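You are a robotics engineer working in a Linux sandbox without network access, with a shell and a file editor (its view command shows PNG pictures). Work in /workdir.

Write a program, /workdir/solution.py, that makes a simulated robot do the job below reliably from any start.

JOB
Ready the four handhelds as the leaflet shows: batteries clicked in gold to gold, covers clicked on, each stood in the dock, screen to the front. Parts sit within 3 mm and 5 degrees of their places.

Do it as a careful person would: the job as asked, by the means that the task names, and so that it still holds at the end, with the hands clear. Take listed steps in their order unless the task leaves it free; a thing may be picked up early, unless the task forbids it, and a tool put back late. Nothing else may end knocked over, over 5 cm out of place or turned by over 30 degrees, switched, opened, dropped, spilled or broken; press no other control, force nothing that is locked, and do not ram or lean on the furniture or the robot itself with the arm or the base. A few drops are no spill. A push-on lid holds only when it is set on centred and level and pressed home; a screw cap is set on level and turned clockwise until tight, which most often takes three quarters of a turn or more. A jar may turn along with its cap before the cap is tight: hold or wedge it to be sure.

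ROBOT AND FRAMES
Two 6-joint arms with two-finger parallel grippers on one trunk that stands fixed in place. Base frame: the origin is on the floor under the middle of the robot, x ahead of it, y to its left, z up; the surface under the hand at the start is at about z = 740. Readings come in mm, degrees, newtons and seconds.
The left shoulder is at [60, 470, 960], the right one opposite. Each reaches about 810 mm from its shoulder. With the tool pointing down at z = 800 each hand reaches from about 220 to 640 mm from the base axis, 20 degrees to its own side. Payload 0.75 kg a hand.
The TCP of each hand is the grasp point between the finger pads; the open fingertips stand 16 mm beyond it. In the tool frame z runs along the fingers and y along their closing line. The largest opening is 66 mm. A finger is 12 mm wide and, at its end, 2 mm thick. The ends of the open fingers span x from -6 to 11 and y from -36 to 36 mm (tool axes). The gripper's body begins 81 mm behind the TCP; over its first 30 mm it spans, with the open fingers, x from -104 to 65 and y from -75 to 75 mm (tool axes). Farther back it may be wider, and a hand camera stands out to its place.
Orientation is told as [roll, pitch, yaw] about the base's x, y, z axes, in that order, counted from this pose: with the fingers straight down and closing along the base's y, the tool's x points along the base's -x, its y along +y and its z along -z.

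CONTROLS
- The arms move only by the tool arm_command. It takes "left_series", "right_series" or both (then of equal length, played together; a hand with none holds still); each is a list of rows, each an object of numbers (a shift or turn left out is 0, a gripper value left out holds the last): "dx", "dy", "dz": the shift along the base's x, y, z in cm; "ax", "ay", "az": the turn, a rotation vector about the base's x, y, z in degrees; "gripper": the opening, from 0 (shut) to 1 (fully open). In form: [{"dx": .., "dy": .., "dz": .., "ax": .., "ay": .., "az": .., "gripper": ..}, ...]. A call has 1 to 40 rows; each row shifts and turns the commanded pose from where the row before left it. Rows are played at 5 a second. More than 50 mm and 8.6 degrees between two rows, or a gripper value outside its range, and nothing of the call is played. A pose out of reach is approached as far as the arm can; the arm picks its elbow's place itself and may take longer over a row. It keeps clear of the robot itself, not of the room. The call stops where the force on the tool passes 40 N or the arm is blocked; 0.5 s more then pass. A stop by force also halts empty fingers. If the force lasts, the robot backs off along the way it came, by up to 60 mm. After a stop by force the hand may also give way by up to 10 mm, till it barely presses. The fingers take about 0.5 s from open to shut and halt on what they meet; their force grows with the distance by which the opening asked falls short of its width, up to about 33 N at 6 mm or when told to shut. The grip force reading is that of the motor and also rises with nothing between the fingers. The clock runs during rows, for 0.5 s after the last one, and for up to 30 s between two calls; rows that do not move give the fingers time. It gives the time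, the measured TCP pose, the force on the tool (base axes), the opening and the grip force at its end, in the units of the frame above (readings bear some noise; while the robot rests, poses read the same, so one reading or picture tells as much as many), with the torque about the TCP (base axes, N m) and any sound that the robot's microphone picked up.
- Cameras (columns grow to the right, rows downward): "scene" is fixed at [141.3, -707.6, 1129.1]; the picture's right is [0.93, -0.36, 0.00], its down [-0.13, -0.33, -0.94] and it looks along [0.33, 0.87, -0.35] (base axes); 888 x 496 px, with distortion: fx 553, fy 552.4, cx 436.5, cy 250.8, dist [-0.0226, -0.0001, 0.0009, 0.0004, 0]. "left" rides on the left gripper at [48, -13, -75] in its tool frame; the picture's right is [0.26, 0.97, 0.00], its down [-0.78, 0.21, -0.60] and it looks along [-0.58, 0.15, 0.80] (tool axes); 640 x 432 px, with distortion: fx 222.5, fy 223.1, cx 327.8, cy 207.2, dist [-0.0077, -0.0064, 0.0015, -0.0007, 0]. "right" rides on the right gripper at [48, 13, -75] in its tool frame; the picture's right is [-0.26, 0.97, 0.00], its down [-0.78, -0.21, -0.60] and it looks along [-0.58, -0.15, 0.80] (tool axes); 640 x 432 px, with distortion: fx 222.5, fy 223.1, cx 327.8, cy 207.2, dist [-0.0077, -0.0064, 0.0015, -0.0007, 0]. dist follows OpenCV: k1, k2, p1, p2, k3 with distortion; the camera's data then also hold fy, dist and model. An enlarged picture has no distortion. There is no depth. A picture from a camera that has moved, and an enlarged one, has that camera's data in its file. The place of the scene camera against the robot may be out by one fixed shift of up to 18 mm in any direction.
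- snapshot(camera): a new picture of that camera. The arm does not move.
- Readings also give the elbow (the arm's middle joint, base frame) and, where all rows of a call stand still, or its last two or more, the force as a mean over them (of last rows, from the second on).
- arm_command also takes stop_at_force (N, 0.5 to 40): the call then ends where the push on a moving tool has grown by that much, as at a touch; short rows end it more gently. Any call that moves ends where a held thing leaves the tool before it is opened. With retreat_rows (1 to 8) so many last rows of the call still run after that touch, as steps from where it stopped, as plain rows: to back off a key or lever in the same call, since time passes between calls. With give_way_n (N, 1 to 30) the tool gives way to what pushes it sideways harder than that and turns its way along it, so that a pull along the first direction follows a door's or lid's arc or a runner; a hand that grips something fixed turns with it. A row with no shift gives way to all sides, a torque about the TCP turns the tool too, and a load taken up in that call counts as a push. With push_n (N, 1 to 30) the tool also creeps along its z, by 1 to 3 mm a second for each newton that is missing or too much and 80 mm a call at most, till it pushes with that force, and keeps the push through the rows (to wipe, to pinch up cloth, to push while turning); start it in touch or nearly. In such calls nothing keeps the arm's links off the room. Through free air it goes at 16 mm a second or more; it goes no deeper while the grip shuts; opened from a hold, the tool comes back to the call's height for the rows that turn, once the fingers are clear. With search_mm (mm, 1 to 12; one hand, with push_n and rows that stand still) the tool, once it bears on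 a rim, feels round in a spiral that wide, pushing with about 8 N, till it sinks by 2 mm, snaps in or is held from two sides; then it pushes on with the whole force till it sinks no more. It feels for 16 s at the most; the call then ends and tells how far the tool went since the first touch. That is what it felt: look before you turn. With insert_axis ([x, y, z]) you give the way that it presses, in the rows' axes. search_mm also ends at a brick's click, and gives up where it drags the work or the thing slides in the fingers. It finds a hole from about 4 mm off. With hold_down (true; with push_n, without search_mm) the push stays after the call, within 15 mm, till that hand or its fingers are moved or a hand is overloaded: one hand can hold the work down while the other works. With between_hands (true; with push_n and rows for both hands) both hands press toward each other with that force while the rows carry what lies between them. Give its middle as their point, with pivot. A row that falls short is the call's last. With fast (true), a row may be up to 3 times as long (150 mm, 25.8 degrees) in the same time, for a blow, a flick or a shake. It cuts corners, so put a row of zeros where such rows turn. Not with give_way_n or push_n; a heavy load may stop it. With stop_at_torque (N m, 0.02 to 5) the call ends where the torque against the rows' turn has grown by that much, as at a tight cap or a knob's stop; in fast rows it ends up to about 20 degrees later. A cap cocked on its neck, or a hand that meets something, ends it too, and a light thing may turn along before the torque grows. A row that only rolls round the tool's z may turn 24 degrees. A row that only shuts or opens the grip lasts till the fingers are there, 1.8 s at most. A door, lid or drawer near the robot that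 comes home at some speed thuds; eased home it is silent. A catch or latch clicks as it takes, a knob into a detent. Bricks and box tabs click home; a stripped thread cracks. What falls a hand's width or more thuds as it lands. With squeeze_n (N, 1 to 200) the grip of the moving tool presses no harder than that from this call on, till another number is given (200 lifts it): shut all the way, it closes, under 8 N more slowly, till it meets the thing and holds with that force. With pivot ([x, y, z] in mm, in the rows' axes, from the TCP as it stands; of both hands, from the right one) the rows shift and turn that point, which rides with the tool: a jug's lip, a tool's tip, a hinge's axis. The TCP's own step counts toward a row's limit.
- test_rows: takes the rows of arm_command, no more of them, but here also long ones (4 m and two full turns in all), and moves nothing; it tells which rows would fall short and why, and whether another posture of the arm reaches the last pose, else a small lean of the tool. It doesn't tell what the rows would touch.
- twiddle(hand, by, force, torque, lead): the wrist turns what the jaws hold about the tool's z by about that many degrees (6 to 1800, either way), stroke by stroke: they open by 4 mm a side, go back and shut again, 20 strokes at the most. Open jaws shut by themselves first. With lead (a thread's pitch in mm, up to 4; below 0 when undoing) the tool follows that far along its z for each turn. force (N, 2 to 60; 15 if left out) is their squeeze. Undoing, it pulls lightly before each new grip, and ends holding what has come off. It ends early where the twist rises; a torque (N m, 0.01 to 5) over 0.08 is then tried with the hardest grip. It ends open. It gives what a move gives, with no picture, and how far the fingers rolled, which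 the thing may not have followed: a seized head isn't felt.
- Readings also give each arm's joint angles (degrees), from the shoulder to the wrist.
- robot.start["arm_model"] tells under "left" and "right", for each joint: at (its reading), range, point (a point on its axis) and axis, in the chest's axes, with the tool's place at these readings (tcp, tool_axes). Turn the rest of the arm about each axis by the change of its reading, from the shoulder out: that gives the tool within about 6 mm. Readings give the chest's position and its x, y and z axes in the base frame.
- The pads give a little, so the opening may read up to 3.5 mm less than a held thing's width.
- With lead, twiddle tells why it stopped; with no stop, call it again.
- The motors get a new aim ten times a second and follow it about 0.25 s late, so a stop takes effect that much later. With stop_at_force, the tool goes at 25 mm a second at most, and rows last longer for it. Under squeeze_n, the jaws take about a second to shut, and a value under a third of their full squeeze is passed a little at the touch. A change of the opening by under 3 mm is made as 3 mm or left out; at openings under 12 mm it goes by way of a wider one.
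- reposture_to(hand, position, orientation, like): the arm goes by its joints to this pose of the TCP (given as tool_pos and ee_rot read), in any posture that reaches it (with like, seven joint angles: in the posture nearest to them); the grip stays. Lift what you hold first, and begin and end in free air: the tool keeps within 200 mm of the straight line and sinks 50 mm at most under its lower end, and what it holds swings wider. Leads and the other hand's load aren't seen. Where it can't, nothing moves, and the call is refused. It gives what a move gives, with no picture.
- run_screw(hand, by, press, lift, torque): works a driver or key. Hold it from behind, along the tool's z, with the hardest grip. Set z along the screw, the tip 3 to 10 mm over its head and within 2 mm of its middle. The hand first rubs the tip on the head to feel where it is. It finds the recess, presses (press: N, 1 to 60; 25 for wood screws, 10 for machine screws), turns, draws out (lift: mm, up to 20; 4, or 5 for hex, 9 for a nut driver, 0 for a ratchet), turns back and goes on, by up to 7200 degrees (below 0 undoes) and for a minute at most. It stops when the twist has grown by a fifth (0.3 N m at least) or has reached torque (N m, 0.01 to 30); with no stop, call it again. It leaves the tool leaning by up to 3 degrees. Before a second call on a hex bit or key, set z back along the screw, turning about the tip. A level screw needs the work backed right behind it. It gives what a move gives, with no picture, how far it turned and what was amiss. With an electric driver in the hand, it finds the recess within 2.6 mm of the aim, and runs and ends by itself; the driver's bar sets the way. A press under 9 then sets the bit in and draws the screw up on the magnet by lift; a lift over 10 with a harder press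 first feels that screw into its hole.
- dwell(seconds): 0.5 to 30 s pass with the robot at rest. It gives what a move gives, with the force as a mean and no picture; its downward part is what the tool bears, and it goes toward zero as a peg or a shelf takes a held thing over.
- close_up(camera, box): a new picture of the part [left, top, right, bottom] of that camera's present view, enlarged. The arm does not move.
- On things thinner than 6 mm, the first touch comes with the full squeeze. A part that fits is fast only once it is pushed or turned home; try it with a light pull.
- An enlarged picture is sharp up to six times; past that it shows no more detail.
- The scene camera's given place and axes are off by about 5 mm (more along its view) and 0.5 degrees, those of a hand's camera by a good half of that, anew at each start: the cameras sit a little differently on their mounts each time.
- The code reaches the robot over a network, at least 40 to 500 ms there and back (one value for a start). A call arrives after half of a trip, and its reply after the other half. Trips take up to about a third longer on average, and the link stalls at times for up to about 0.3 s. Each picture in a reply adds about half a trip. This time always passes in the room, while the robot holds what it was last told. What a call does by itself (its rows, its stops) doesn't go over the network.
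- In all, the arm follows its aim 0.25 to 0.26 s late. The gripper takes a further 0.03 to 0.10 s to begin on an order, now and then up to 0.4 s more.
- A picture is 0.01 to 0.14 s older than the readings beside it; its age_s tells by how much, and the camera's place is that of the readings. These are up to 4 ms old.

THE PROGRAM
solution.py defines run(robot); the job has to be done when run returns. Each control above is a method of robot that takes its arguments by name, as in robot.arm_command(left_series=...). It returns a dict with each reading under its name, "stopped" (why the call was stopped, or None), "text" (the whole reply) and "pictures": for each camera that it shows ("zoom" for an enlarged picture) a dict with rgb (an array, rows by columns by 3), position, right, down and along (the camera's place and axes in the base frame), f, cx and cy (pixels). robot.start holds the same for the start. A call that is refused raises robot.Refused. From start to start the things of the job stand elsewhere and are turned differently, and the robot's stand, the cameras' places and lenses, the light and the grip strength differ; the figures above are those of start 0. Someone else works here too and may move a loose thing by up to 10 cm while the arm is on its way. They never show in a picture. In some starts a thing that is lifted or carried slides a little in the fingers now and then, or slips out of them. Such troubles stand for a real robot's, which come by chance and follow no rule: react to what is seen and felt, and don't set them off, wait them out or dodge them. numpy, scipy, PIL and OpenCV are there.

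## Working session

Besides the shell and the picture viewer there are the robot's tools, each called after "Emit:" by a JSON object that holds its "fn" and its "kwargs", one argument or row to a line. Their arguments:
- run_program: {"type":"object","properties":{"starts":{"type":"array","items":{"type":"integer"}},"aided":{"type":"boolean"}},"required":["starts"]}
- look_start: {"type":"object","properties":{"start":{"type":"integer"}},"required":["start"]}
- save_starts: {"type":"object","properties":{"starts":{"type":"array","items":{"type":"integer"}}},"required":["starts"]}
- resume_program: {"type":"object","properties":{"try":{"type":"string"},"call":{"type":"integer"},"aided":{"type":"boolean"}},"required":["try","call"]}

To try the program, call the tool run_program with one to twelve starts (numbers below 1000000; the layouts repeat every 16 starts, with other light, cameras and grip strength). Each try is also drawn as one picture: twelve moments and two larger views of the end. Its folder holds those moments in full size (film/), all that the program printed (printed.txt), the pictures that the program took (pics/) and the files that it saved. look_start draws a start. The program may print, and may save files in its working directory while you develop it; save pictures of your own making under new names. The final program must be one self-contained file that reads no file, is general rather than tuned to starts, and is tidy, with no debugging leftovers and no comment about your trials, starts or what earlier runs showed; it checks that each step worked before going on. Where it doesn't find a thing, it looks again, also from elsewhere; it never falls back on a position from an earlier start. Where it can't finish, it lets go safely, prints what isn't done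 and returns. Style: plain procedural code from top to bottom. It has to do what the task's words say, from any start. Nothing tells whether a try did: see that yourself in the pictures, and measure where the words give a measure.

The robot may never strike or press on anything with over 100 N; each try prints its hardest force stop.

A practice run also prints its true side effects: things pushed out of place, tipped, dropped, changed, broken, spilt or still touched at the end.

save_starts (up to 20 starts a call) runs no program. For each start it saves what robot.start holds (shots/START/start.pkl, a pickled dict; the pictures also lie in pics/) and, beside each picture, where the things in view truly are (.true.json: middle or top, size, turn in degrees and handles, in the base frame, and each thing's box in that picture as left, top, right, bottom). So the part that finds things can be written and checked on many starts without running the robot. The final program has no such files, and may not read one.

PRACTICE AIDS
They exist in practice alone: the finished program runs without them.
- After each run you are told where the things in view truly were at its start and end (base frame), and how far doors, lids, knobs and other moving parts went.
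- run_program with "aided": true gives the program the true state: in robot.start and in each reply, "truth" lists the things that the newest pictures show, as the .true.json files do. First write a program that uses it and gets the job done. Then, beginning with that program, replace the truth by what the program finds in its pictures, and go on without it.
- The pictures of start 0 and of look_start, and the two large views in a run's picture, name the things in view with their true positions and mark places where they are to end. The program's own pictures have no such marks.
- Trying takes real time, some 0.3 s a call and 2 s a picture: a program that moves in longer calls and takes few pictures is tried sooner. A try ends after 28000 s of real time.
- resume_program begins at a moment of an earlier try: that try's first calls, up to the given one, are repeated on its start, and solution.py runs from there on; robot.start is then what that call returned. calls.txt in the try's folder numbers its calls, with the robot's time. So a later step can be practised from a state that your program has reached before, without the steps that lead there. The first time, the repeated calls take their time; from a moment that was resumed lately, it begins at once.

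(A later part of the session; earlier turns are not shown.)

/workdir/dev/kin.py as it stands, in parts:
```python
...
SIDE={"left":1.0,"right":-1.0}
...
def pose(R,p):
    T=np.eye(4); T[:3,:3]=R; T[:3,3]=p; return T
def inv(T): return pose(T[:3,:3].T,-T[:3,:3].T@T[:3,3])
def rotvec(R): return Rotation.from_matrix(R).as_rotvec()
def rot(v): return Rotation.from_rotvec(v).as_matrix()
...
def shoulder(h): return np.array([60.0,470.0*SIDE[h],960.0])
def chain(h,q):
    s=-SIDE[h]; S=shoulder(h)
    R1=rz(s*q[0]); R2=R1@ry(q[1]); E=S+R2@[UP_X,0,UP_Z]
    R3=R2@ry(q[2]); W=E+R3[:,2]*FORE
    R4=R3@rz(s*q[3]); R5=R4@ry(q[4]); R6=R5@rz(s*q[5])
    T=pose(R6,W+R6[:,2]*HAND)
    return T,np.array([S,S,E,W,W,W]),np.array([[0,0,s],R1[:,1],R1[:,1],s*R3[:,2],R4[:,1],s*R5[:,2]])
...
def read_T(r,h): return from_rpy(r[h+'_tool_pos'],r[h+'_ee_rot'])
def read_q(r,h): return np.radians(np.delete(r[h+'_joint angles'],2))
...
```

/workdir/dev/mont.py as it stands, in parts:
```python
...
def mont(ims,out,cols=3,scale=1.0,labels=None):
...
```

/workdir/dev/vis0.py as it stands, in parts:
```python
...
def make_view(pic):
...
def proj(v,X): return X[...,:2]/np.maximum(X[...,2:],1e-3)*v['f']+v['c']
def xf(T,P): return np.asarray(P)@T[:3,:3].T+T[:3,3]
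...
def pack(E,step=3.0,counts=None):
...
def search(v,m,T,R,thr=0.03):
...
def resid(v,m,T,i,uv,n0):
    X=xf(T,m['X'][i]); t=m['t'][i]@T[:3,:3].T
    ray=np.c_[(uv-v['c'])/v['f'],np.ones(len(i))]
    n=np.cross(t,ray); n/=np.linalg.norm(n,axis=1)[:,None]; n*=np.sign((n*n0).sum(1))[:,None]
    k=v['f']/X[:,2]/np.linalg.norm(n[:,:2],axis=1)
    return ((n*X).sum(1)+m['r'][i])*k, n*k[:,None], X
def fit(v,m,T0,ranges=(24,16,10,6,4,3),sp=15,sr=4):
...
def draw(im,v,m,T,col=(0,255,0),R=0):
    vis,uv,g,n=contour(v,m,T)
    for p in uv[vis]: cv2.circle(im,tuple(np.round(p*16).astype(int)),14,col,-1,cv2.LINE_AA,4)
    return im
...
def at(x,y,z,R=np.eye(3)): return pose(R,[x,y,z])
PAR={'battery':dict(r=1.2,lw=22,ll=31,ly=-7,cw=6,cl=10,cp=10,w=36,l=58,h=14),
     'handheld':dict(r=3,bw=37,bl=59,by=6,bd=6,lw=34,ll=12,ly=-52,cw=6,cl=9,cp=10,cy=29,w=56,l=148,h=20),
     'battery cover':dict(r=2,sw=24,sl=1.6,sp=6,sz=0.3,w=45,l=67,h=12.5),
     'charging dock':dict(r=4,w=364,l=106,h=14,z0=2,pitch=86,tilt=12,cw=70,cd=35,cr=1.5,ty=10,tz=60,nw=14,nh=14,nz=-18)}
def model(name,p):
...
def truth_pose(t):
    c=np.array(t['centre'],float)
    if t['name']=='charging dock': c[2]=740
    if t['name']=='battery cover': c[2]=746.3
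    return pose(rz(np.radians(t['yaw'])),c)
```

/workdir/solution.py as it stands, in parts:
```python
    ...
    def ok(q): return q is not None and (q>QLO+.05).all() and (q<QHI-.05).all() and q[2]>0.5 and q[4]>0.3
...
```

View /tmp/m.png

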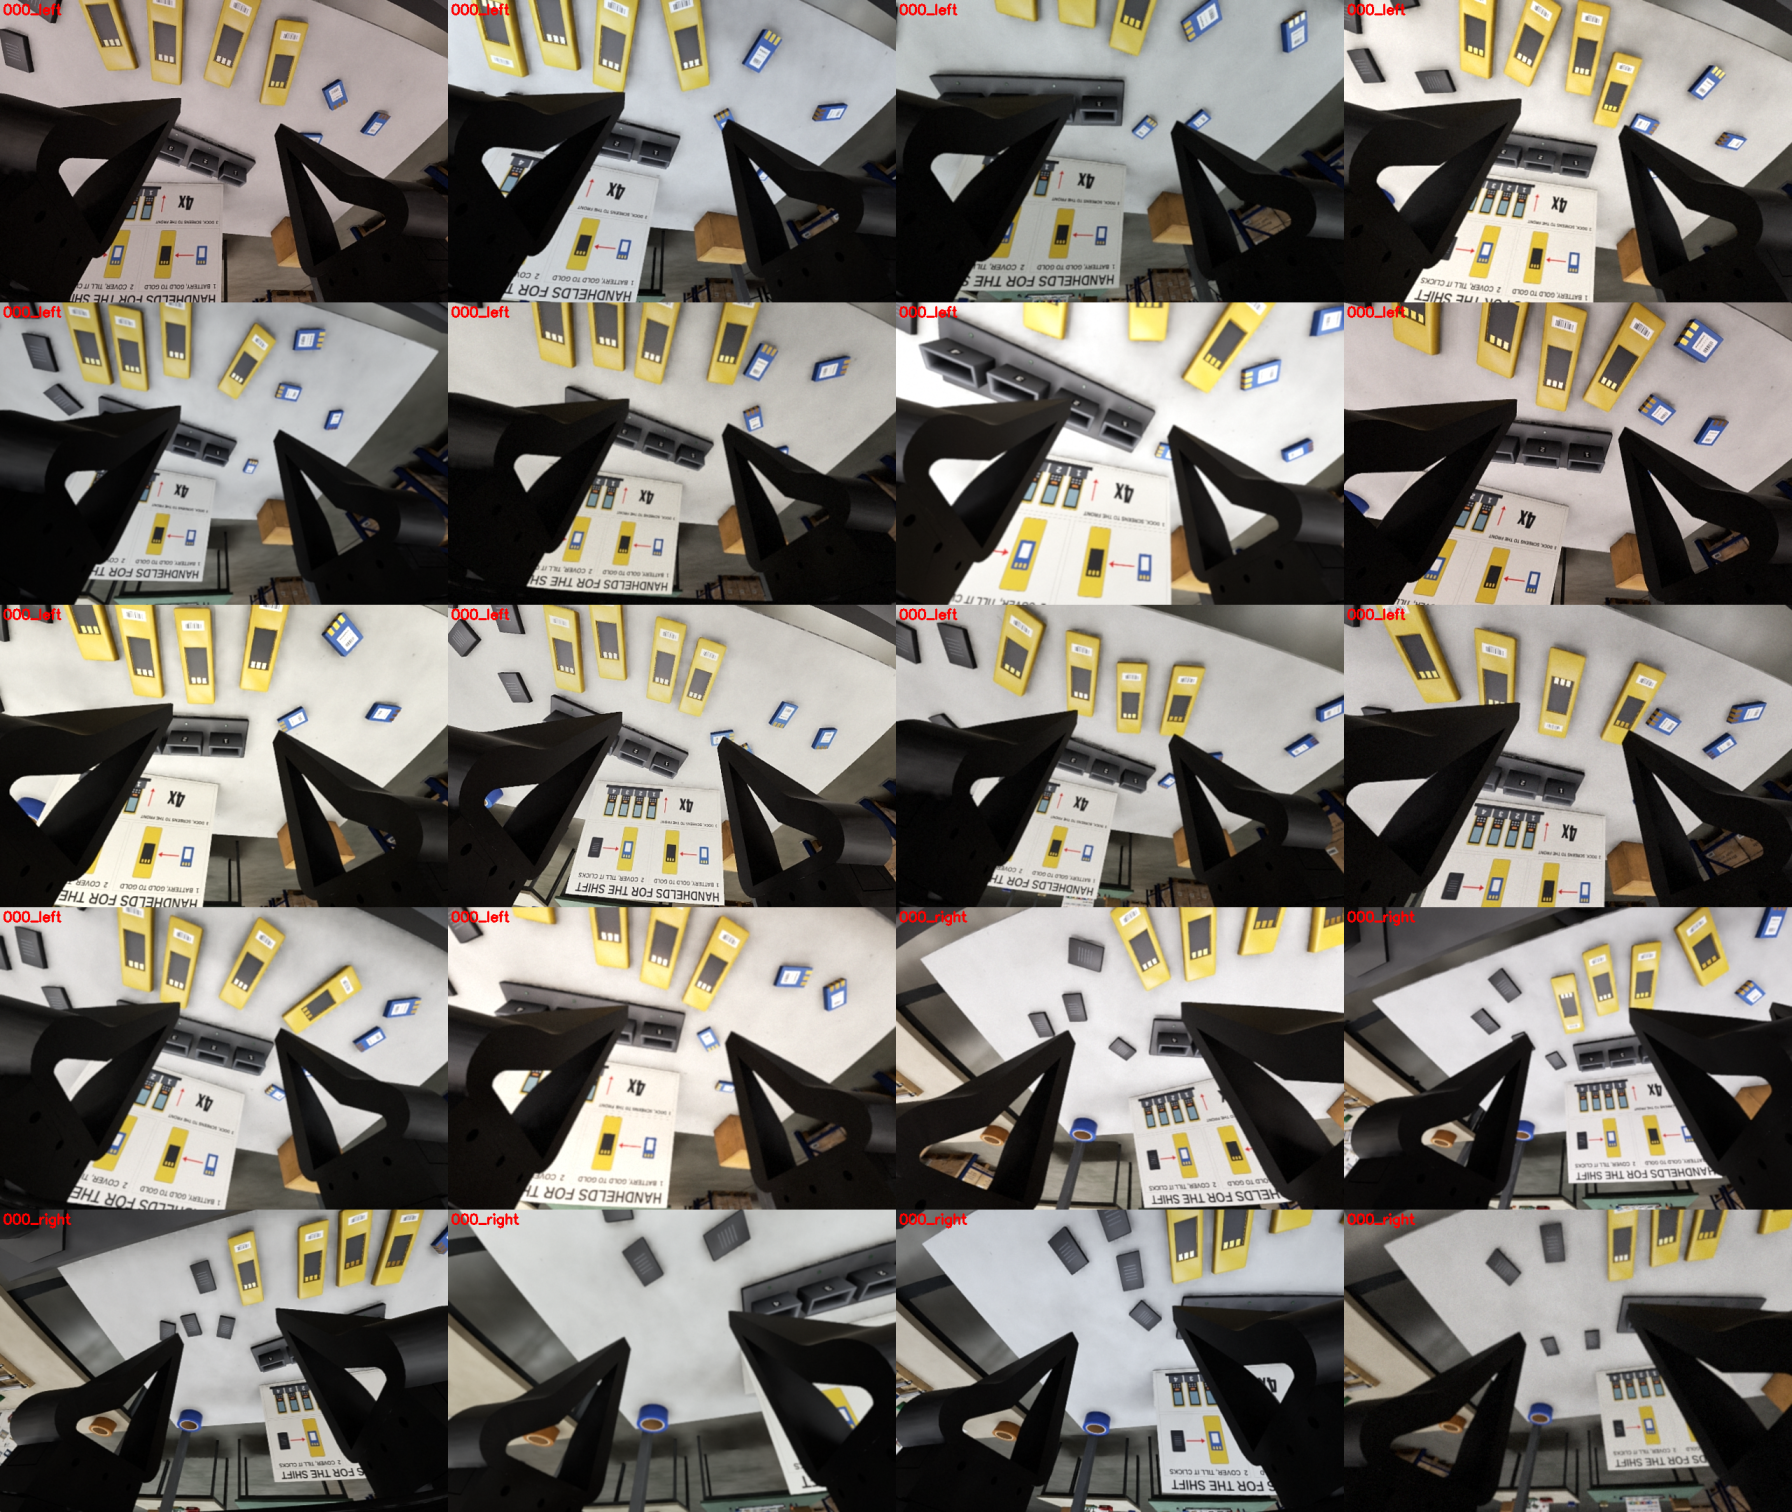

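```bash
cd /workdir; cat > dev/f1.py <<'E'
import sys,pickle; sys.path.insert(0,'/workdir/dev')
from vis0 import *; from mont import mont
np.set_printoptions(precision=3,suppress=True,linewidth=200)
ims=[];out=[]
for s in (2,9,27):
  L=pickle.load(open(f'runs/006_start{s}/log.pkl','rb'))
  for h in ('left','right'):
    E=[e for e in L if e['h']==h and e['tag']=='cal']
    M=np.array([inv(read_T(e['r'],h))@make_view(e['pic'])['cam'] for e in E])
    print(s,h,M[:,:3,3].mean(0),M[:,:3,3].std(0),M[:,:3,:3].mean(0).T.ravel(),M[:,:3,:3].std(0).max(),[e['r'][h+'_grip_width'] for e in L if e['h']==h and e['tag']=='finger'])
    mx=np.percentile(np.array([e['pic']['rgb'] for e in E]),85,axis=0).astype(np.uint8)
    ims.append(mx[...,::-1].copy()); out.append((s,h,dict(E[0]['pic'],rgb=mx),E[0]['r'][h+'_grip_width']))
    for e in L:
        if e['h']==h and e['tag']=='finger': out.append((s,h,e['pic'],e['r'][h+'_grip_width']))
pickle.dump(out,open('/tmp/fing.pkl','wb'))
ims=[(255*(i/255.)**0.55).astype(np.uint8) for i in ims]
mont([cv2.resize(i[100:400,130:530],None,fx=2,fy=2,interpolation=cv2.INTER_CUBIC) for i in ims[:4]],'/tmp/m.png',2)
E
python3 dev/f1.py
```

```text
2 left [ 48.548 -12.219 -74.622] [0.501 0.557 0.227] [ 0.255  0.967  0.    -0.775  0.204 -0.598 -0.578  0.152  0.802] 0.0012293254819554212 [65.9, 56.0, 45.0, 36.0, 20.0, 0.0]
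2 right [ 47.569  12.874 -74.187] [0.47  0.505 0.24 ] [-0.257  0.966 -0.    -0.775 -0.206 -0.598 -0.578 -0.153  0.802] 0.001485076612039334 [65.9, 56.0, 45.0, 36.0, 20.0, 0.0]
9 left [ 48.437 -13.102 -74.525] [0.468 0.306 0.222] [ 0.258  0.966 -0.    -0.775  0.207 -0.597 -0.577  0.154  0.802] 0.0013520343512685897 [66.0, 55.9, 45.1, 36.0, 20.1, 0.0]
9 right [ 48.295  13.178 -74.293] [0.293 0.295 0.216] [-0.254  0.967 -0.001 -0.776 -0.204 -0.597 -0.578 -0.151  0.802] 0.0009578300500250289 [66.0, 55.9, 45.1, 36.0, 20.1, 0.0]
27 left [ 48.738 -13.008 -74.54 ] [0.509 0.428 0.225] [ 0.256  0.967 -0.    -0.776  0.205 -0.596 -0.577  0.153  0.803] 0.0006508347994281259 [65.9, 56.2, 44.9, 35.9, 19.9, 0.0]
27 right [ 48.087  13.369 -74.2  ] [0.397 0.42  0.266] [-0.256  0.967  0.    -0.776 -0.206 -0.596 -0.576 -0.153  0.803] 0.0006981926941538434 [65.9, 56.2, 44.9, 35.9, 19.9, 0.0]
```

View /tmp/m.png

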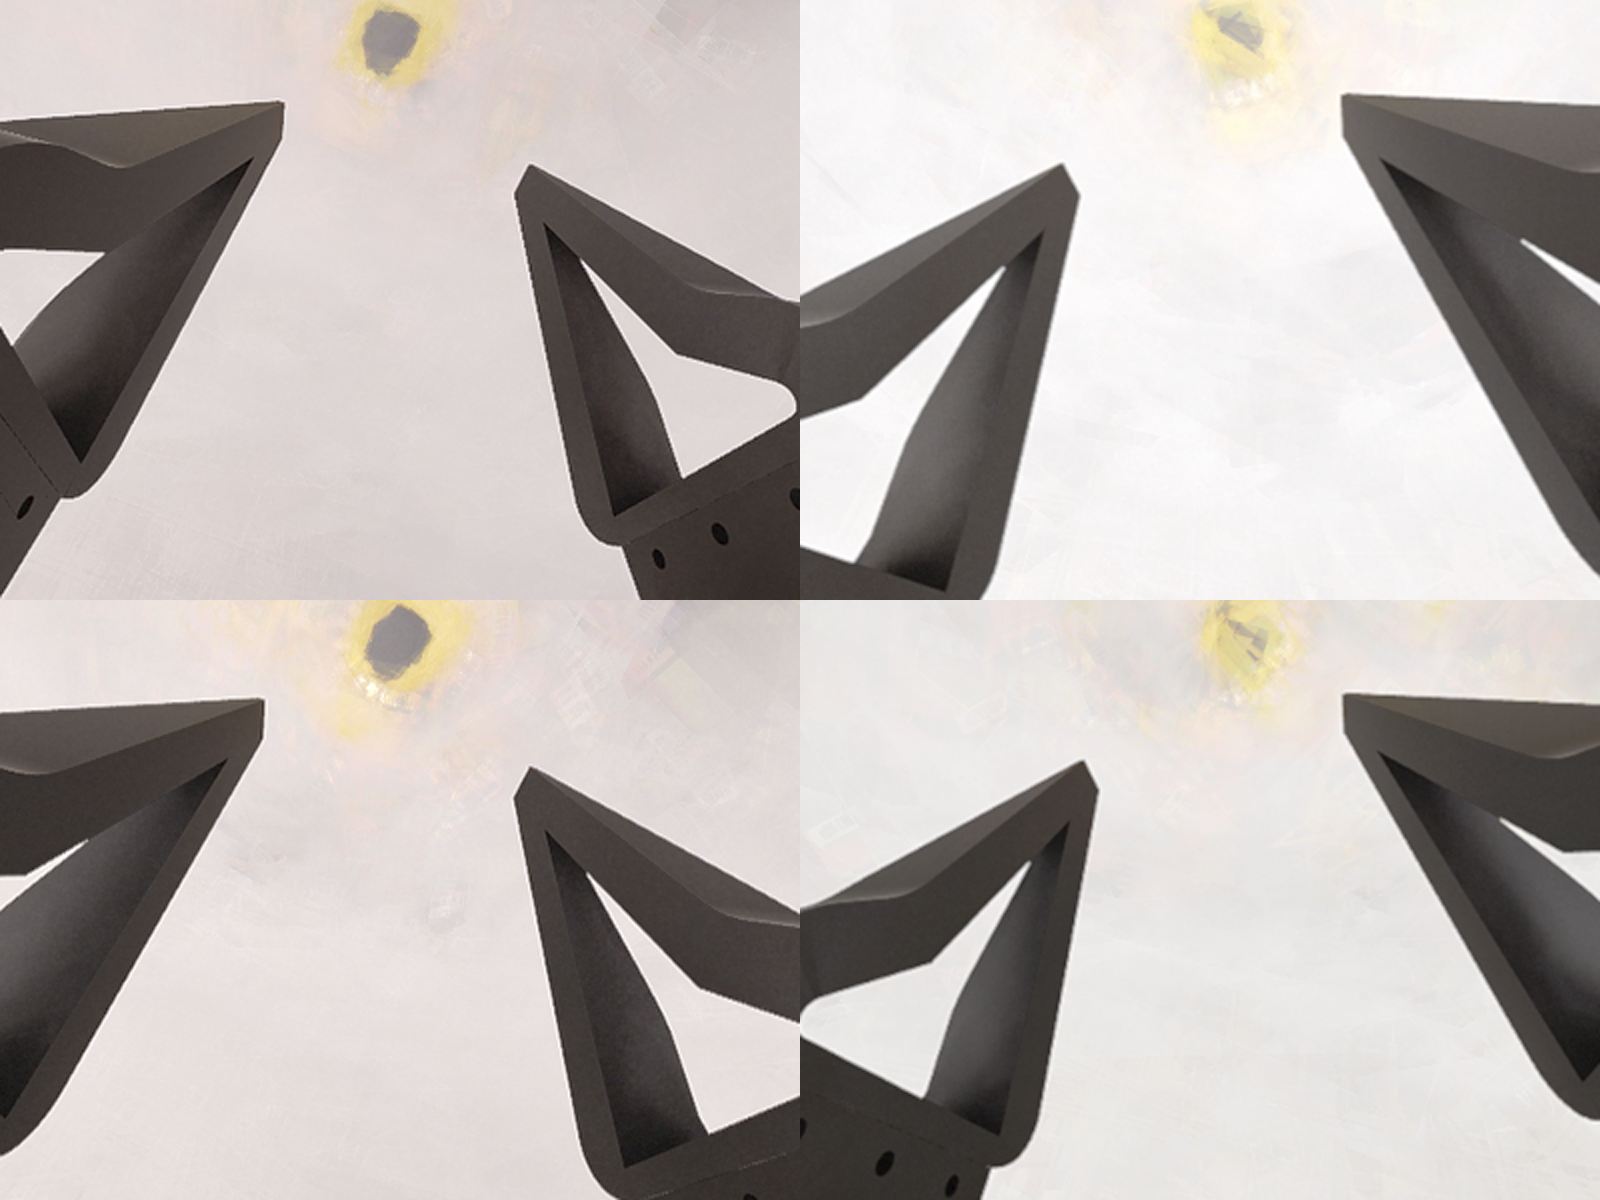

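```bash
cd /workdir; cat > dev/f2.py <<'E'
import sys,pickle; sys.path.insert(0,'/workdir/dev')
from vis0 import *; from mont import mont
from scipy.optimize import least_squares
np.set_printoptions(precision=2,suppress=True,linewidth=200)
D=pickle.load(open('/tmp/fing.pkl','rb'))
def mount(h):
    s=SIDE[h]; M=np.array([[0.256*s,0.967,0],[-0.7755,0.205*s,-0.597],[-0.577,0.153*s,0.802]]).T
    U,_,V=np.linalg.svd(M); return pose(U@V,[48.3,-13*s,-74.4])
def lines(p,w):
    tx,tz,t,ux,uy,lx,ly,x0=p; out=[]
    for s in (-1,1):
        A=np.array([x0+tx,s*(w/2),tz]);B=np.array([x0-tx,s*w/2,tz])
        out+=[(A+[0,s*t,0],np.array([x0+ux,s*(w/2+uy),-15]),[1,0,1]),(A,B,[0,-s,1]),(B,np.array([x0-lx,s*(w/2+ly),-30]),[0,-s,0])]
    return out
p=np.array([6,16,1.5,13,12,18,3,0.]); keys=sorted({(s,h) for s,h,_,_ in D}); X=np.zeros((len(keys),6))
D=[(keys.index((s,h)),h,make_view(pic),w) for s,h,pic,w in D if w>30]
def camT(k,h,X): return inv(mount(h)@pose(rot(np.radians(X[k,3:])),X[k,:3]))
u=np.linspace(.15,.85,12)
for R in (16,12,8,6,4,3,2):
    meas=[]
    for k,h,v,w in D:
        T=camT(k,h,X)
        for j,(a,b,o) in enumerate(lines(p,w)):
            P=a+u[:,None]*(b-a); uv=proj(v,xf(T,P)); d=uv[-1]-uv[0]; g=np.array([d[1],-d[0]])/np.linalg.norm(d)
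            g*=np.sign(g@(proj(v,xf(T,P[5]+o))-uv[5]))
            s=np.arange(-R-1,R+2.); pr=cv2.remap(cv2.GaussianBlur(v['rgb'].astype(np.float32).mean(2),(0,0),.7),(uv[:,None]+s[None,:,None]*g).astype(np.float32),None,1)
            G=pr[:,2:]-pr[:,:-2]; i=np.clip(G.argmax(1),1,G.shape[1]-2); n=np.arange(len(u)); A,B,C=G[n,i-1],G[n,i],G[n,i+1]
            off=s[1:-1][i]+.5*(A-C)/np.minimum(A-2*B+C,-1e-6); ok=(B>25)&(B>=A)&(B>=C)
            if ok.any(): meas.append((k,h,v,w,j,(uv+off[:,None]*g)[ok]))
    def f(x):
        pp=x[:8]; XX=x[8:].reshape(-1,6); r=[]
        Ts={(k,h):camT(k,h,XX) for k,(s,h) in enumerate(keys)}
        for k,h,v,w,j,uv in meas:
            a,b,_=lines(pp,w)[j]; A,B=proj(v,xf(Ts[k,h],np.array([a,b]))); d=(B-A)/np.linalg.norm(B-A)
            r.append((uv-A)@[d[1],-d[0]])
        return np.r_[np.concatenate(r),(XX/[2,2,2,.3,.3,.3]).ravel()*.8,(pp[1]-16)*3,pp[7]*3]
    sol=least_squares(f,np.r_[p,X.ravel()],loss='soft_l1',f_scale=max(.5,R/6),max_nfev=8); p=sol.x[:8]; X=sol.x[8:].reshape(-1,6)
    print(R,p,np.median(np.abs(sol.fun)))
print(keys);print(X)
ims=[]
for k,h,v,w in [D[i] for i in (0,4,5,9)]:
    im=(255*(v['rgb'][...,::-1]/255.)**.6).astype(np.uint8).copy(); T=camT(k,h,X)
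    for s in (-1,1):
        H=np.array([[6,0,16],[-6,0,16],[6,2,16],[-6,2,16],[14,14,-15],[22,3,-35],[-22,3,-35],[21,24,-28],[-21,24,-28],[23,24,-50],[-23,24,-50],[23,3,-50],[-23,3,-50],[17,24,-70],[-17,24,-70],[17,3,-70],[-17,3,-70]],float)
        H[:,1]=s*(H[:,1]+w/2); hull=cv2.convexHull(proj(v,xf(T,H)).astype(np.float32)); cv2.polylines(im,[np.round(hull).astype(np.int32)],True,(0,255,0))
    for a,b,_ in lines(p,w):
        A,B=np.round(proj(v,xf(T,np.array([a,b])))).astype(int); cv2.line(im,tuple(A),tuple(B),(0,0,255))
    ims.append(im)
mont(ims,'/tmp/m.png',2)
E
time python3 dev/f2.py
```

```text
16 [ 5.55 13.7   2.22 12.66 12.25 17.76  4.17  3.57] 0.7050705929811585
12 [ 4.82 15.64  2.03 11.01 15.26 21.53  4.59  3.18] 0.10485164743285966
8 [ 4.84 15.96  2.16 11.15 15.37 21.18  4.46  0.43] 0.07049121248435339
6 [ 4.82 15.97  2.23 11.16 15.37 21.23  4.48  0.42] 0.0680086486906949
4 [ 4.81 15.99  2.3  11.17 15.33 21.26  4.5   0.37] 0.06543620802854352
3 [ 4.8  15.99  2.36 11.19 15.3  21.3   4.52  0.34] 0.06538470406968114
2 [ 4.79 15.99  2.36 11.19 15.29 21.29  4.52  0.34] 0.06516329066696368
[(2, 'left'), (2, 'right'), (9, 'left'), (9, 'right'), (27, 'left'), (27, 'right')]
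[[-0.93  3.8  -0.54  0.02  0.1  -0.11]
 [ 0.85  1.95 11.31 -0.08  0.05 -0.33]
 [ 1.59  2.19  6.71  0.   -0.   -0.19]
 [-2.36  3.99  4.28 -0.1   0.17  0.17]
 [-1.92  5.56  5.96 -0.11  0.2  -0.06]
 [-1.62  3.41  2.62 -0.04  0.02  0.  ]]
real	0m12.912s
user	0m16.010s
sys	0m0.100s
```

View /tmp/m.png

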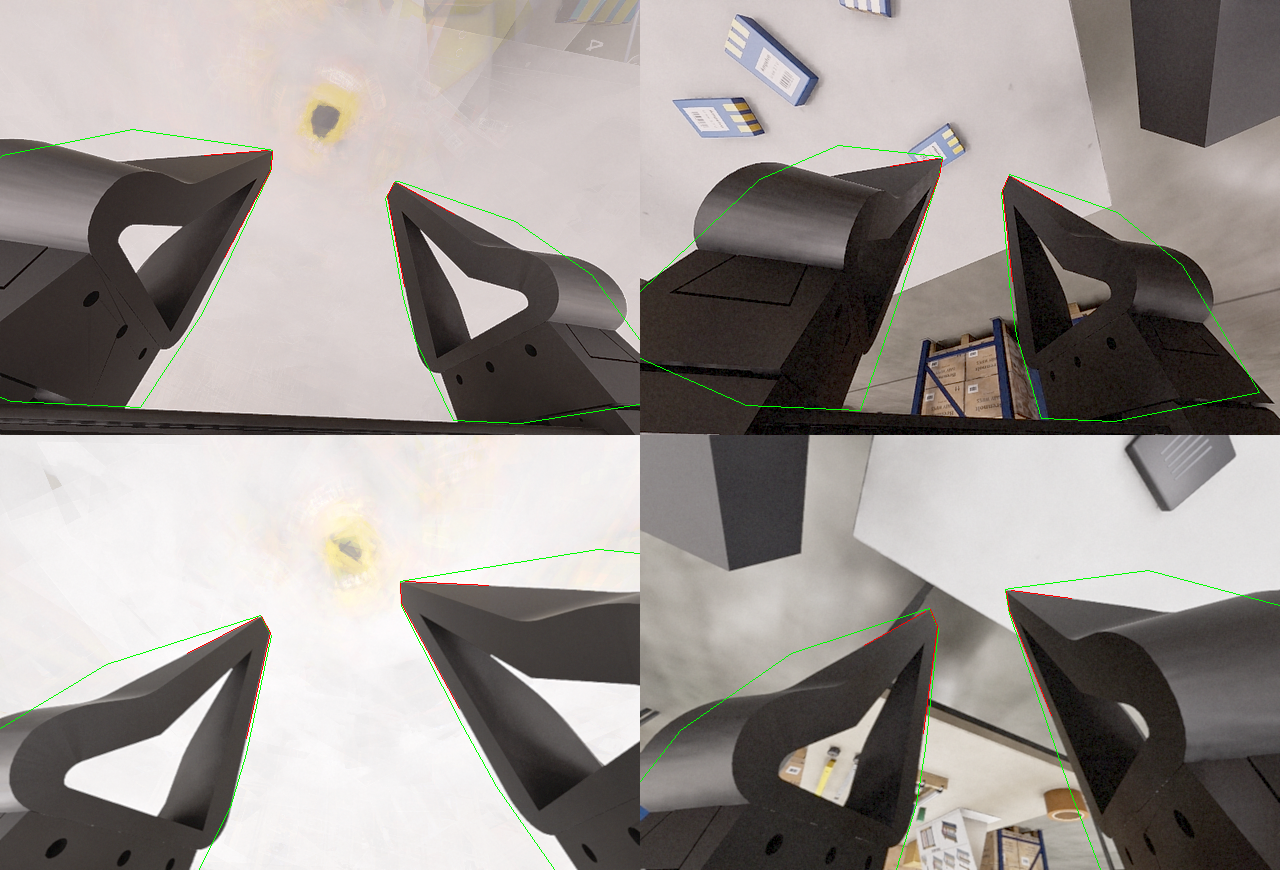

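```bash
cd /workdir; cat >> dev/vis0.py <<'E'
PAR['battery'].update(r=1.4,lw=22.2,ll=30.2,ly=-8,cw=6.1,cl=11,cp=10)
PAR['handheld'].update(r=4.5,bw=36.6,bl=58.4,by=6.2,bd=5.1,lw=34.1,ll=12.1,ly=-52,cw=6.1,cl=9.1,cy=29.5,w=55.8)
PAR['battery cover'].update(r=1.5,sz=0.5,sl=1.6)
PAR['charging dock'].update(pitch=88,cw=72,cd=36,ty=4,tz=59.3,nz=-17.3,h=16)
E
cat > dev/c1.py <<'E'
import sys,pickle; sys.path.insert(0,'/workdir/dev')
from vis0 import *; from mont import mont
np.set_printoptions(precision=2,suppress=True,linewidth=200)
def union(truth,step=5):
    E=[];B=[];own=[]
    for k,t in enumerate(truth):
        if t['name'] not in ('handheld','battery'): continue
        T=truth_pose(t); e,b=model(t['name'],PAR[t['name']]); R=T[:3,:3]
        E+=[(xf(T,a[0]),xf(T,a[1]),a[2],R@a[3],R@a[4])+a[5:] for a in e]; B+=[(T@x,s) for x,s in b]; own+=[k]*len(e)
    m=pack(E,step); m['boxes']=B; m['own']=np.array(own)[m['id']]; return m
out={}; ims=[]
for s in (2,9,27):
  L=pickle.load(open(f'runs/006_start{s}/log.pkl','rb'))
  truth={}
  for e in L:
      for t in e['truth']: truth[t['name'],tuple(t['centre'])]=t
  truth=list(truth.values()); m=union(truth); m0=union(truth,14); m0['boxes']=[]
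  res=[]
  for h in ('left','right'):
    E=[e for e in L if e['h']==h and e['tag']=='cal']
    mx=np.percentile(np.array([e['pic']['rgb'] for e in E]),85,axis=0).mean(2); mx[:140,200:450]=255
    free=cv2.erode((mx>90).astype(np.uint8),np.ones((7,7)))>0
    for e in E:
        v=make_view(e['pic']); v['free']=free; Ti=inv(v['cam']); best=None
        for a in np.arange(-7.5,7.6,1.5):
          for b in np.arange(-7.5,7.6,1.5):
            T=pose(rot(np.radians([a,b,0])),[0,0,0])@Ti; i,uv,n0,nv=search(v,m0,T,4,0.08)
            if best is None or len(i)>best[0]: best=(len(i),T)
        c=np.array([320,0,750.]); mm=dict(m,X=m['X']-c,boxes=[(at(*-c)@x,sz) for x,sz in m['boxes']])
        T,n,nv,md=fit(v,mm,best[1]@at(*c),ranges=(10,8,6,4,3,3),sp=20,sr=4); T=T@at(*-c)
        C=inv(T); dR=np.degrees(rotvec(C[:3,:3]@v['cam'][:3,:3].T))
        if s==2: print(s,h,n,nv,round(md,2),C[:3,3]-v['cam'][:3,3],dR)
        res.append(dict(h=h,r=e['r'],qc=e['qc'],C=C,q=n/max(nv,1),n=n,given=v['cam'],meas=search(v,m,T,3),f=v['f'],c=v['c']))
        ims.append(draw(v['rgb'][...,::-1].copy(),v,m,T))
  out[s]=(truth,m,res)
pickle.dump(out,open('/tmp/cal.pkl','wb'))
mont(ims[::26],'/tmp/m.png',3)
E
time python3 dev/c1.py | awk 'NR%2==1'
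```

```text
2 left 451 559 0.48 [3.88 0.18 2.62] [ 0.61  1.41 -0.67]
2 left 545 566 0.28 [3.07 2.69 3.01] [-0.37  0.84 -0.88]
2 left 557 591 0.32 [5.41 1.89 4.03] [-0.4   1.18 -1.  ]
2 left 490 513 0.3 [1.7  3.33 2.57] [-0.63  0.64 -0.9 ]
2 left 468 475 0.3 [3.62 3.05 3.28] [-0.45  0.58 -0.96]
2 left 357 371 0.31 [5.16 2.57 3.76] [-0.59  0.65 -0.94]
2 left 395 427 0.27 [3.12 2.48 3.04] [-0.48  0.64 -0.88]
2 left 476 554 0.38 [4.26 0.86 1.92] [ 0.37  1.09 -0.82]
2 left 479 548 0.42 [4.6  0.59 1.66] [ 0.7   1.25 -0.65]
2 left 461 479 0.33 [5.52 3.78 4.52] [-1.17  1.17 -0.68]
2 left 363 393 0.33 [2.08 0.98 1.07] [ 0.14  0.75 -0.82]
2 left 395 433 0.37 [4.69 3.4  4.66] [-1.13  1.05 -0.68]
2 left 223 243 0.24 [4.84 2.46 2.61] [-0.    0.71 -0.93]
2 right 189 195 0.29 [ 2.97 -0.4  -7.63] [-1.25  1.93  2.54]
2 right 188 204 0.39 [ 5.96 -6.81 -6.98] [-3.02  0.03  0.12]
2 right 258 265 0.33 [ 6.28 -2.81 -7.01] [-2.98  0.89  0.74]
2 right 315 346 0.47 [  2.3   -1.91 -10.51] [-1.91  1.27  1.87]
2 right 351 380 0.37 [  5.76  -1.92 -11.93] [-1.83  2.07  2.04]
2 right 383 398 0.33 [ 8.61 -3.49 -6.54] [-2.54  0.36  0.37]
2 right 331 350 0.42 [ 4.06 -2.26 -8.05] [-2.24  0.97  0.97]
2 right 425 439 0.37 [ 8.76 -5.66 -6.89] [-2.37 -0.01  0.08]
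2 right 267 277 0.42 [ 3.36 -4.03 -7.88] [-2.51  1.02  1.09]
2 right 348 391 0.57 [ 0.98  1.63 -5.98] [-2.34  0.93  0.88]
2 right 306 343 0.38 [ 7.94  0.29 -6.01] [-2.47  0.78  0.76]
2 right 429 469 0.56 [-2.34  2.   -2.44] [-2.2   0.84  1.19]
2 right 155 156 0.36 [ -0.09   1.6  -10.48] [-1.32  2.14  2.3 ]
real	0m17.964s
user	0m17.922s
sys	0m0.228s
```

View /tmp/m.png

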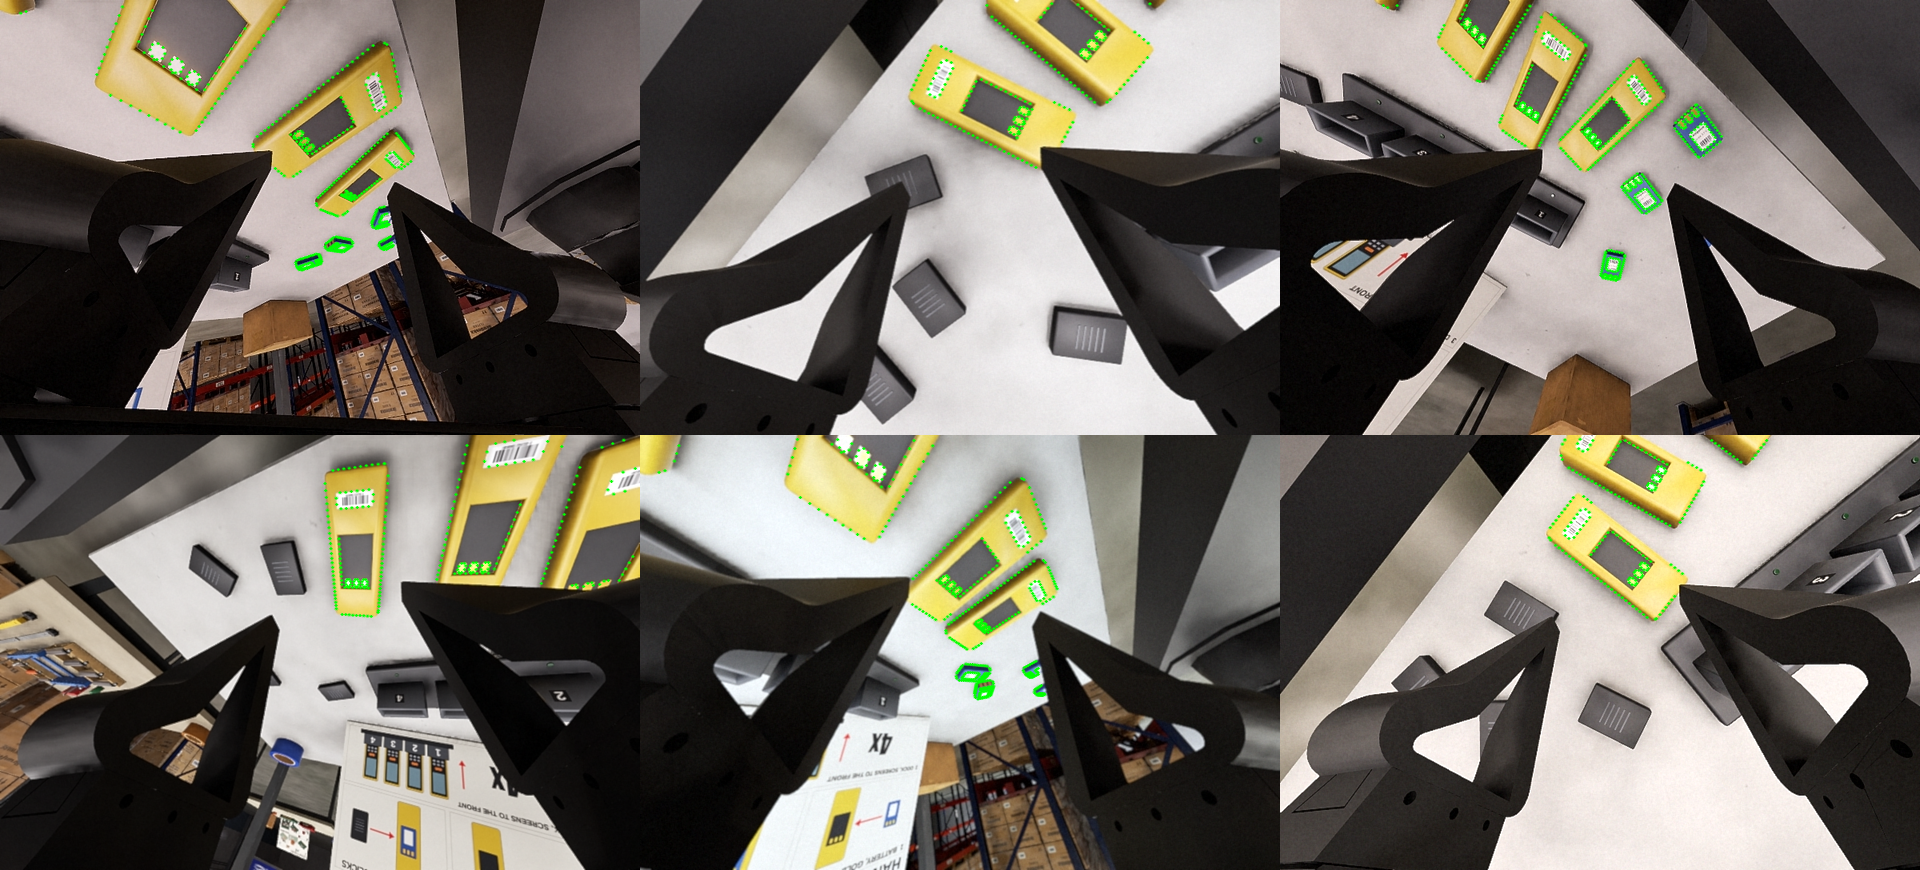

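```bash
cd /workdir; cat > dev/c2.py <<'E'
import sys,pickle; sys.path.insert(0,'/workdir/dev')
from vis0 import *
np.set_printoptions(precision=2,suppress=True,linewidth=220)
out=pickle.load(open('/tmp/cal.pkl','rb')); R2={}
for s,(truth,m,res) in out.items():
    res=[r for r in res if r['q']>0.7 and r['n']>80]; K=len(truth); O=np.zeros((K,3)); cen=np.array([t['centre'] for t in truth],float)
    for it in range(5):
        N=3*K+6*len(res); H=np.zeros((N,N)); b=np.zeros(N)
        w0=np.tile([1/.3**2,1/.3**2,1/np.radians(.3)**2],K); H[range(3*K),range(3*K)]+=w0; b[:3*K]+=w0*O.ravel()
        o=O[m['own']]; d=m['X']-cen[m['own']]; zc=lambda d:np.c_[-d[:,1],d[:,0],0*d[:,0]]
        mm=dict(m,X=m['X']+np.c_[o[:,:2],0*o[:,0]]+zc(d)*o[:,2:],t=m['t']+zc(m['t'])*o[:,2:])
        for a,r in enumerate(res):
            i,uv,n0,_=r['meas']; T=inv(r['C']); e,n,X=resid(r,mm,T,i,uv,n0); nw=n@T[:3,:3]; Xw=mm['X'][i]
            J=np.zeros((len(i),N)); J[:,3*K+6*a:3*K+6*a+6]=-np.c_[nw,np.cross(Xw-r['C'][:3,3],nw)]
            for c,val in enumerate((nw[:,0],nw[:,1],(nw*zc(d[i])).sum(1))): J[np.arange(len(i)),3*m['own'][i]+c]=val
            w=1/(1+(e/.4)**2)/.4**2/6; H+=J.T@(J*w[:,None]); b+=J.T@(w*e)
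            Jc=J[:,3*K+6*a:3*K+6*a+6]; r['info']=Jc.T@(Jc*w[:,None]); r['md']=np.median(np.abs(e))
        x=-np.linalg.solve(H,b); O+=x[:3*K].reshape(-1,3)
        for a,r in enumerate(res):
            y=x[3*K+6*a:][:6]; r['C']=pose(rot(y[3:])@r['C'][:3,:3],r['C'][:3,3]+y[:3])
    print(s,len(res),np.median([r['md'] for r in res]),np.median([np.sqrt(np.diag(np.linalg.inv(r['info'])))*[1,1,1,57,57,57] for r in res],0))
    R2[s]=[{k:v for k,v in r.items() if k!='meas'} for r in res]
pickle.dump(R2,open('/tmp/cal2.pkl','wb'))
E
python3 dev/c2.py
cat > dev/c3.py <<'E'
import sys,pickle; sys.path.insert(0,'/workdir/dev')
from vis0 import *
np.set_printoptions(precision=2,suppress=True,linewidth=220)
R2=pickle.load(open('/tmp/cal2.pkl','rb'))
def mount(h):
    s=SIDE[h]; M=np.array([[0.256*s,0.967,0],[-0.7755,0.205*s,-0.597],[-0.577,0.153*s,0.802]]).T
    U,_,V=np.linalg.svd(M); return pose(U@V,[48.3,-13*s,-74.4])
D=np.pi/180
def grav(h,q):
    T,P,A=chain(h,q); W=P[3];E=P[2];S=P[0]
    ms=[(0.8,(S+E)/2,1),(0.75,(E+W)/2,2),(0.75,W+T[:3,:3]@[-10,0,85],5)]
    return np.array([sum(m*9.81e-3*np.cross(c-P[j],[0,0,-1])@A[j] for m,c,l in ms if l>=j) for j in range(6)])
def cols(h,r):
    q=read_q(r['r'],h); T,P,A=chain(h,q); C=r['given']; c=C[:3,3]
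    Jq=np.vstack([np.cross(A,c-P).T,A.T/D])*D
    Rt=T[:3,:3]; Z=np.zeros((3,3)); I=np.eye(3); g=grav(h,q)
    e=np.degrees(r['qc']-q)
    S=shoulder(h)
    return dict(off=Jq,mt=np.vstack([Rt,Z]),mr=np.vstack([Z,Rt]),grav=(Jq*g)[:,1:5],bt=np.vstack([I,Z]),br=np.vstack([np.cross(I,c-S).T*D,I])[:,:2],
        lash=Jq*np.sign(e+np.array([0,.9,.45,0,.1,0])), sg=(Jq*np.tanh(g/.05))[:,[3,4,5]],gain=Jq*q,sin=np.hstack([Jq*np.sin(q),Jq*np.cos(q)]),tq=Jq*e)
for s in R2:
  for h in ('left','right'):
    res=[r for r in R2[s] if r['h']==h]
    Y=np.array([np.r_[r['C'][:3,3]-r['given'][:3,3],rotvec(r['C'][:3,:3]@r['given'][:3,:3].T)/D] for r in res]); Cs=[cols(h,r) for r in res]
    sc=np.array([1,1,1,D,D,D]); Ws=[np.linalg.cholesky(np.linalg.inv(np.linalg.inv(r['info']*np.outer(sc,sc))+np.diag([.3,.3,.3,.05,.05,.05])**2)).T for r in res]
    print(s,h,len(res),'raw',np.sqrt((Y**2).mean(0)))
    for keys in (['off','mt'],['off','mt','mr','bt'],['off','mt','mr','bt','grav'],['off','mt','mr','bt','grav','lash'],['off','mt','mr','bt','grav','sg'],['off','mt','mr','bt','grav','gain'],['off','mt','mr','bt','grav','sin']):
        As=[np.hstack([c[k] for k in keys]) for c in Cs]; A=np.vstack([W@a for W,a in zip(Ws,As)]); y=np.concatenate([W@y for W,y in zip(Ws,Y)])
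        pr=np.concatenate([[1/dict(mr=.3,mt=4).get(k,3)]*Cs[0][k].shape[1] for k in keys])
        x=np.linalg.lstsq(np.vstack([A,np.diag(pr)]),np.r_[y,0*pr],rcond=None)[0]; E=Y-np.array([a@x for a in As])
        n=np.cumsum([0]+[Cs[0][k].shape[1] for k in keys])
        print('   ',keys[-1],'chi %.2f'%np.sqrt(((A@x-y)**2).mean()),np.sqrt((E**2).mean(0)),*([x[n[i]:n[i+1]] for i in range(len(keys))] if keys[-1]=='grav' else [x[n[-2]:]] if len(keys)>5 else []))
E
python3 dev/c3.py
```

```text
2 51 0.32237949451093956 [0.94 0.56 0.44 0.11 0.21 0.05]
9 52 0.34624566098850906 [0.95 0.5  0.36 0.11 0.22 0.05]
27 52 0.338073395269438 [1.05 0.45 0.45 0.1  0.24 0.06]
2 left 26 raw [3.86 3.07 3.44 0.64 0.9  0.84]
    mt chi 1.61 [1.2  1.13 0.86 0.17 0.22 0.07]
    bt chi 0.99 [0.76 0.92 0.45 0.15 0.14 0.05]
    grav chi 0.89 [0.69 0.85 0.46 0.15 0.14 0.06] [-0.35  0.36  0.14  0.54  0.69 -1.32] [ 0.52  0.42 -4.88] [0.1  0.06 0.03] [ 3.25 -0.36 -1.32] [-0.04 -0.04 -0.67 -0.41]
    lash chi 0.85 [0.64 0.8  0.45 0.15 0.14 0.06] [0.02 0.02 0.02 0.02 0.01 0.04]
    sg chi 0.86 [0.67 0.87 0.45 0.15 0.13 0.05] [ 0.04  0.01 -0.15]
    gain chi 0.82 [0.65 0.76 0.42 0.15 0.14 0.05] [ 0.17  0.42  0.08 -0.48 -0.12  0.05]
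    sin chi 0.80 [0.65 0.74 0.42 0.15 0.13 0.05] [ 0.04  0.85  0.09 -0.56 -0.19  0.03 -0.28 -0.09 -0.07 -0.4   0.11 -0.09]
2 right 25 raw [6.19 3.85 7.82 2.25 1.25 1.34]
    mt chi 1.35 [2.   1.29 0.89 0.3  0.5  0.09]
    bt chi 1.18 [1.65 1.2  0.86 0.28 0.42 0.08]
    grav chi 1.12 [1.49 1.18 0.84 0.28 0.39 0.07] [ 0.23  0.9  -0.56 -0.87  2.55 -0.24] [-5.34 -0.56  5.73] [ 0.14  0.05 -0.  ] [ 3.81 -1.33  0.58] [-0.02 -0.11  0.06 -0.27]
    lash chi 1.11 [1.48 1.17 0.84 0.28 0.38 0.07] [-0.    0.01  0.01 -0.   -0.01  0.  ]
    sg chi 1.11 [1.47 1.17 0.85 0.28 0.38 0.07] [-0.02  0.05 -0.05]
    gain chi 1.04 [1.43 1.12 0.88 0.27 0.37 0.07] [ 0.26  0.05  0.34 -0.45 -0.01  0.04]
    sin chi 1.03 [1.38 1.15 0.88 0.27 0.37 0.08] [ 0.51 -0.43  0.3  -0.19 -0.27  0.05  0.03 -0.45 -0.31  0.58 -0.09  0.03]
9 left 26 raw [1.7  2.94 3.52 1.86 0.33 1.36]
    mt chi 1.97 [1.28 1.35 0.74 0.18 0.26 0.09]
    bt chi 0.89 [0.97 0.74 0.39 0.12 0.22 0.06]
    grav chi 0.80 [1.   0.7  0.36 0.11 0.22 0.05] [-0.38 -0.47  0.5   1.33 -1.03  0.31] [-1.78  3.21  2.12] [ 0.21 -0.03 -0.02] [-2.98  1.82 -4.33] [ 0.02 -0.14 -0.57 -0.46]
    lash chi 0.79 [1.   0.69 0.35 0.11 0.23 0.05] [ 0.    0.01 -0.    0.01 -0.    0.01]
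    sg chi 0.80 [1.   0.69 0.36 0.11 0.22 0.05] [ 0.    0.02 -0.01]
    gain chi 0.74 [0.99 0.63 0.35 0.1  0.22 0.05] [ 0.12  0.77  0.05 -0.26 -0.21  0.  ]
    sin chi 0.73 [0.98 0.62 0.34 0.1  0.22 0.04] [-0.43  1.05  0.13 -0.21 -0.3  -0.02 -0.61 -0.39 -0.04  0.21  0.17 -0.03]
9 right 26 raw [11.95 11.53  3.76  1.83  3.62  1.5 ]
    mt chi 2.55 [3.81 2.3  1.24 0.36 0.73 0.17]
    bt chi 1.25 [2.15 1.66 1.12 0.33 0.49 0.08]
    grav chi 1.16 [1.92 1.67 1.09 0.36 0.44 0.08] [-0.58  0.49  0.05  1.58  3.71  0.66] [-1.39 -3.42 -1.09] [-0.17 -0.25  0.02] [11.85 -3.02  0.95] [-0.02 -0.12 -0.04 -0.47]
    lash chi 1.16 [1.92 1.67 1.09 0.36 0.44 0.08] [-0. -0. -0.  0. -0. -0.]
    sg chi 1.14 [1.9  1.67 1.09 0.36 0.43 0.08] [ 0.    0.09 -0.05]
    gain chi 1.09 [1.94 1.54 1.14 0.36 0.44 0.08] [0.17 0.33 0.28 0.04 0.22 0.02]
    sin chi 1.02 [1.99 1.53 1.14 0.35 0.45 0.07] [ 0.28 -0.88  0.47  0.18 -0.51  0.11  0.02 -0.76 -0.18  0.31 -0.45  0.12]
27 left 26 raw [3.53 3.83 3.21 2.95 0.67 0.81]
    mt chi 2.44 [1.5  1.72 1.2  0.25 0.21 0.13]
    bt chi 1.47 [2.08 0.9  0.74 0.14 0.43 0.08]
    grav chi 1.36 [1.76 0.94 0.73 0.16 0.38 0.08] [-0.59  0.05  0.28  1.9  -1.81 -0.91] [-5.18  0.46 -1.98] [-0.12  0.02  0.02] [-7.86  3.18 -3.93] [-0.04 -0.23 -0.54 -0.54]
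    lash chi 1.33 [1.67 0.94 0.69 0.16 0.36 0.09] [ 0.01  0.01 -0.03 -0.01  0.01 -0.  ]
    sg chi 1.34 [1.74 0.9  0.74 0.16 0.38 0.08] [ 0.11  0.02 -0.08]
    gain chi 1.31 [1.64 0.8  0.78 0.15 0.35 0.08] [ 0.16 -0.26  0.07 -0.69 -0.07  0.06]
    sin chi 1.30 [1.64 0.8  0.77 0.15 0.35 0.08] [-0.54  0.76  0.13 -0.74  0.3   0.07 -0.7   0.19 -0.08  0.01  0.14 -0.05]
27 right 26 raw [5.51 8.53 3.95 0.89 2.65 1.25]
    mt chi 1.43 [1.84 1.32 0.89 0.33 0.42 0.09]
    bt chi 0.88 [1.27 1.25 0.79 0.31 0.31 0.06]
    grav chi 0.84 [1.17 1.2  0.77 0.31 0.28 0.06] [-0.65 -0.04  0.47  2.53  1.03 -0.06] [-0.73 -2.36 -1.88] [0.03 0.08 0.  ] [ 4.83 -5.19  0.26] [ 0.   -0.11 -0.45 -0.16]
    lash chi 0.82 [1.16 1.21 0.76 0.31 0.28 0.06] [-0.01 -0.01 -0.01 -0.03  0.01 -0.01]
    sg chi 0.83 [1.17 1.22 0.78 0.31 0.28 0.06] [0.   0.02 0.12]
    gain chi 0.77 [1.15 1.21 0.74 0.3  0.27 0.06] [ 0.15 -0.45  0.22  0.07 -0.06  0.02]
    sin chi 0.77 [1.14 1.21 0.74 0.3  0.27 0.05] [-0.05 -0.38  0.01  0.19 -0.    0.03 -0.24  0.29 -0.26  0.34  0.08  0.04]
```

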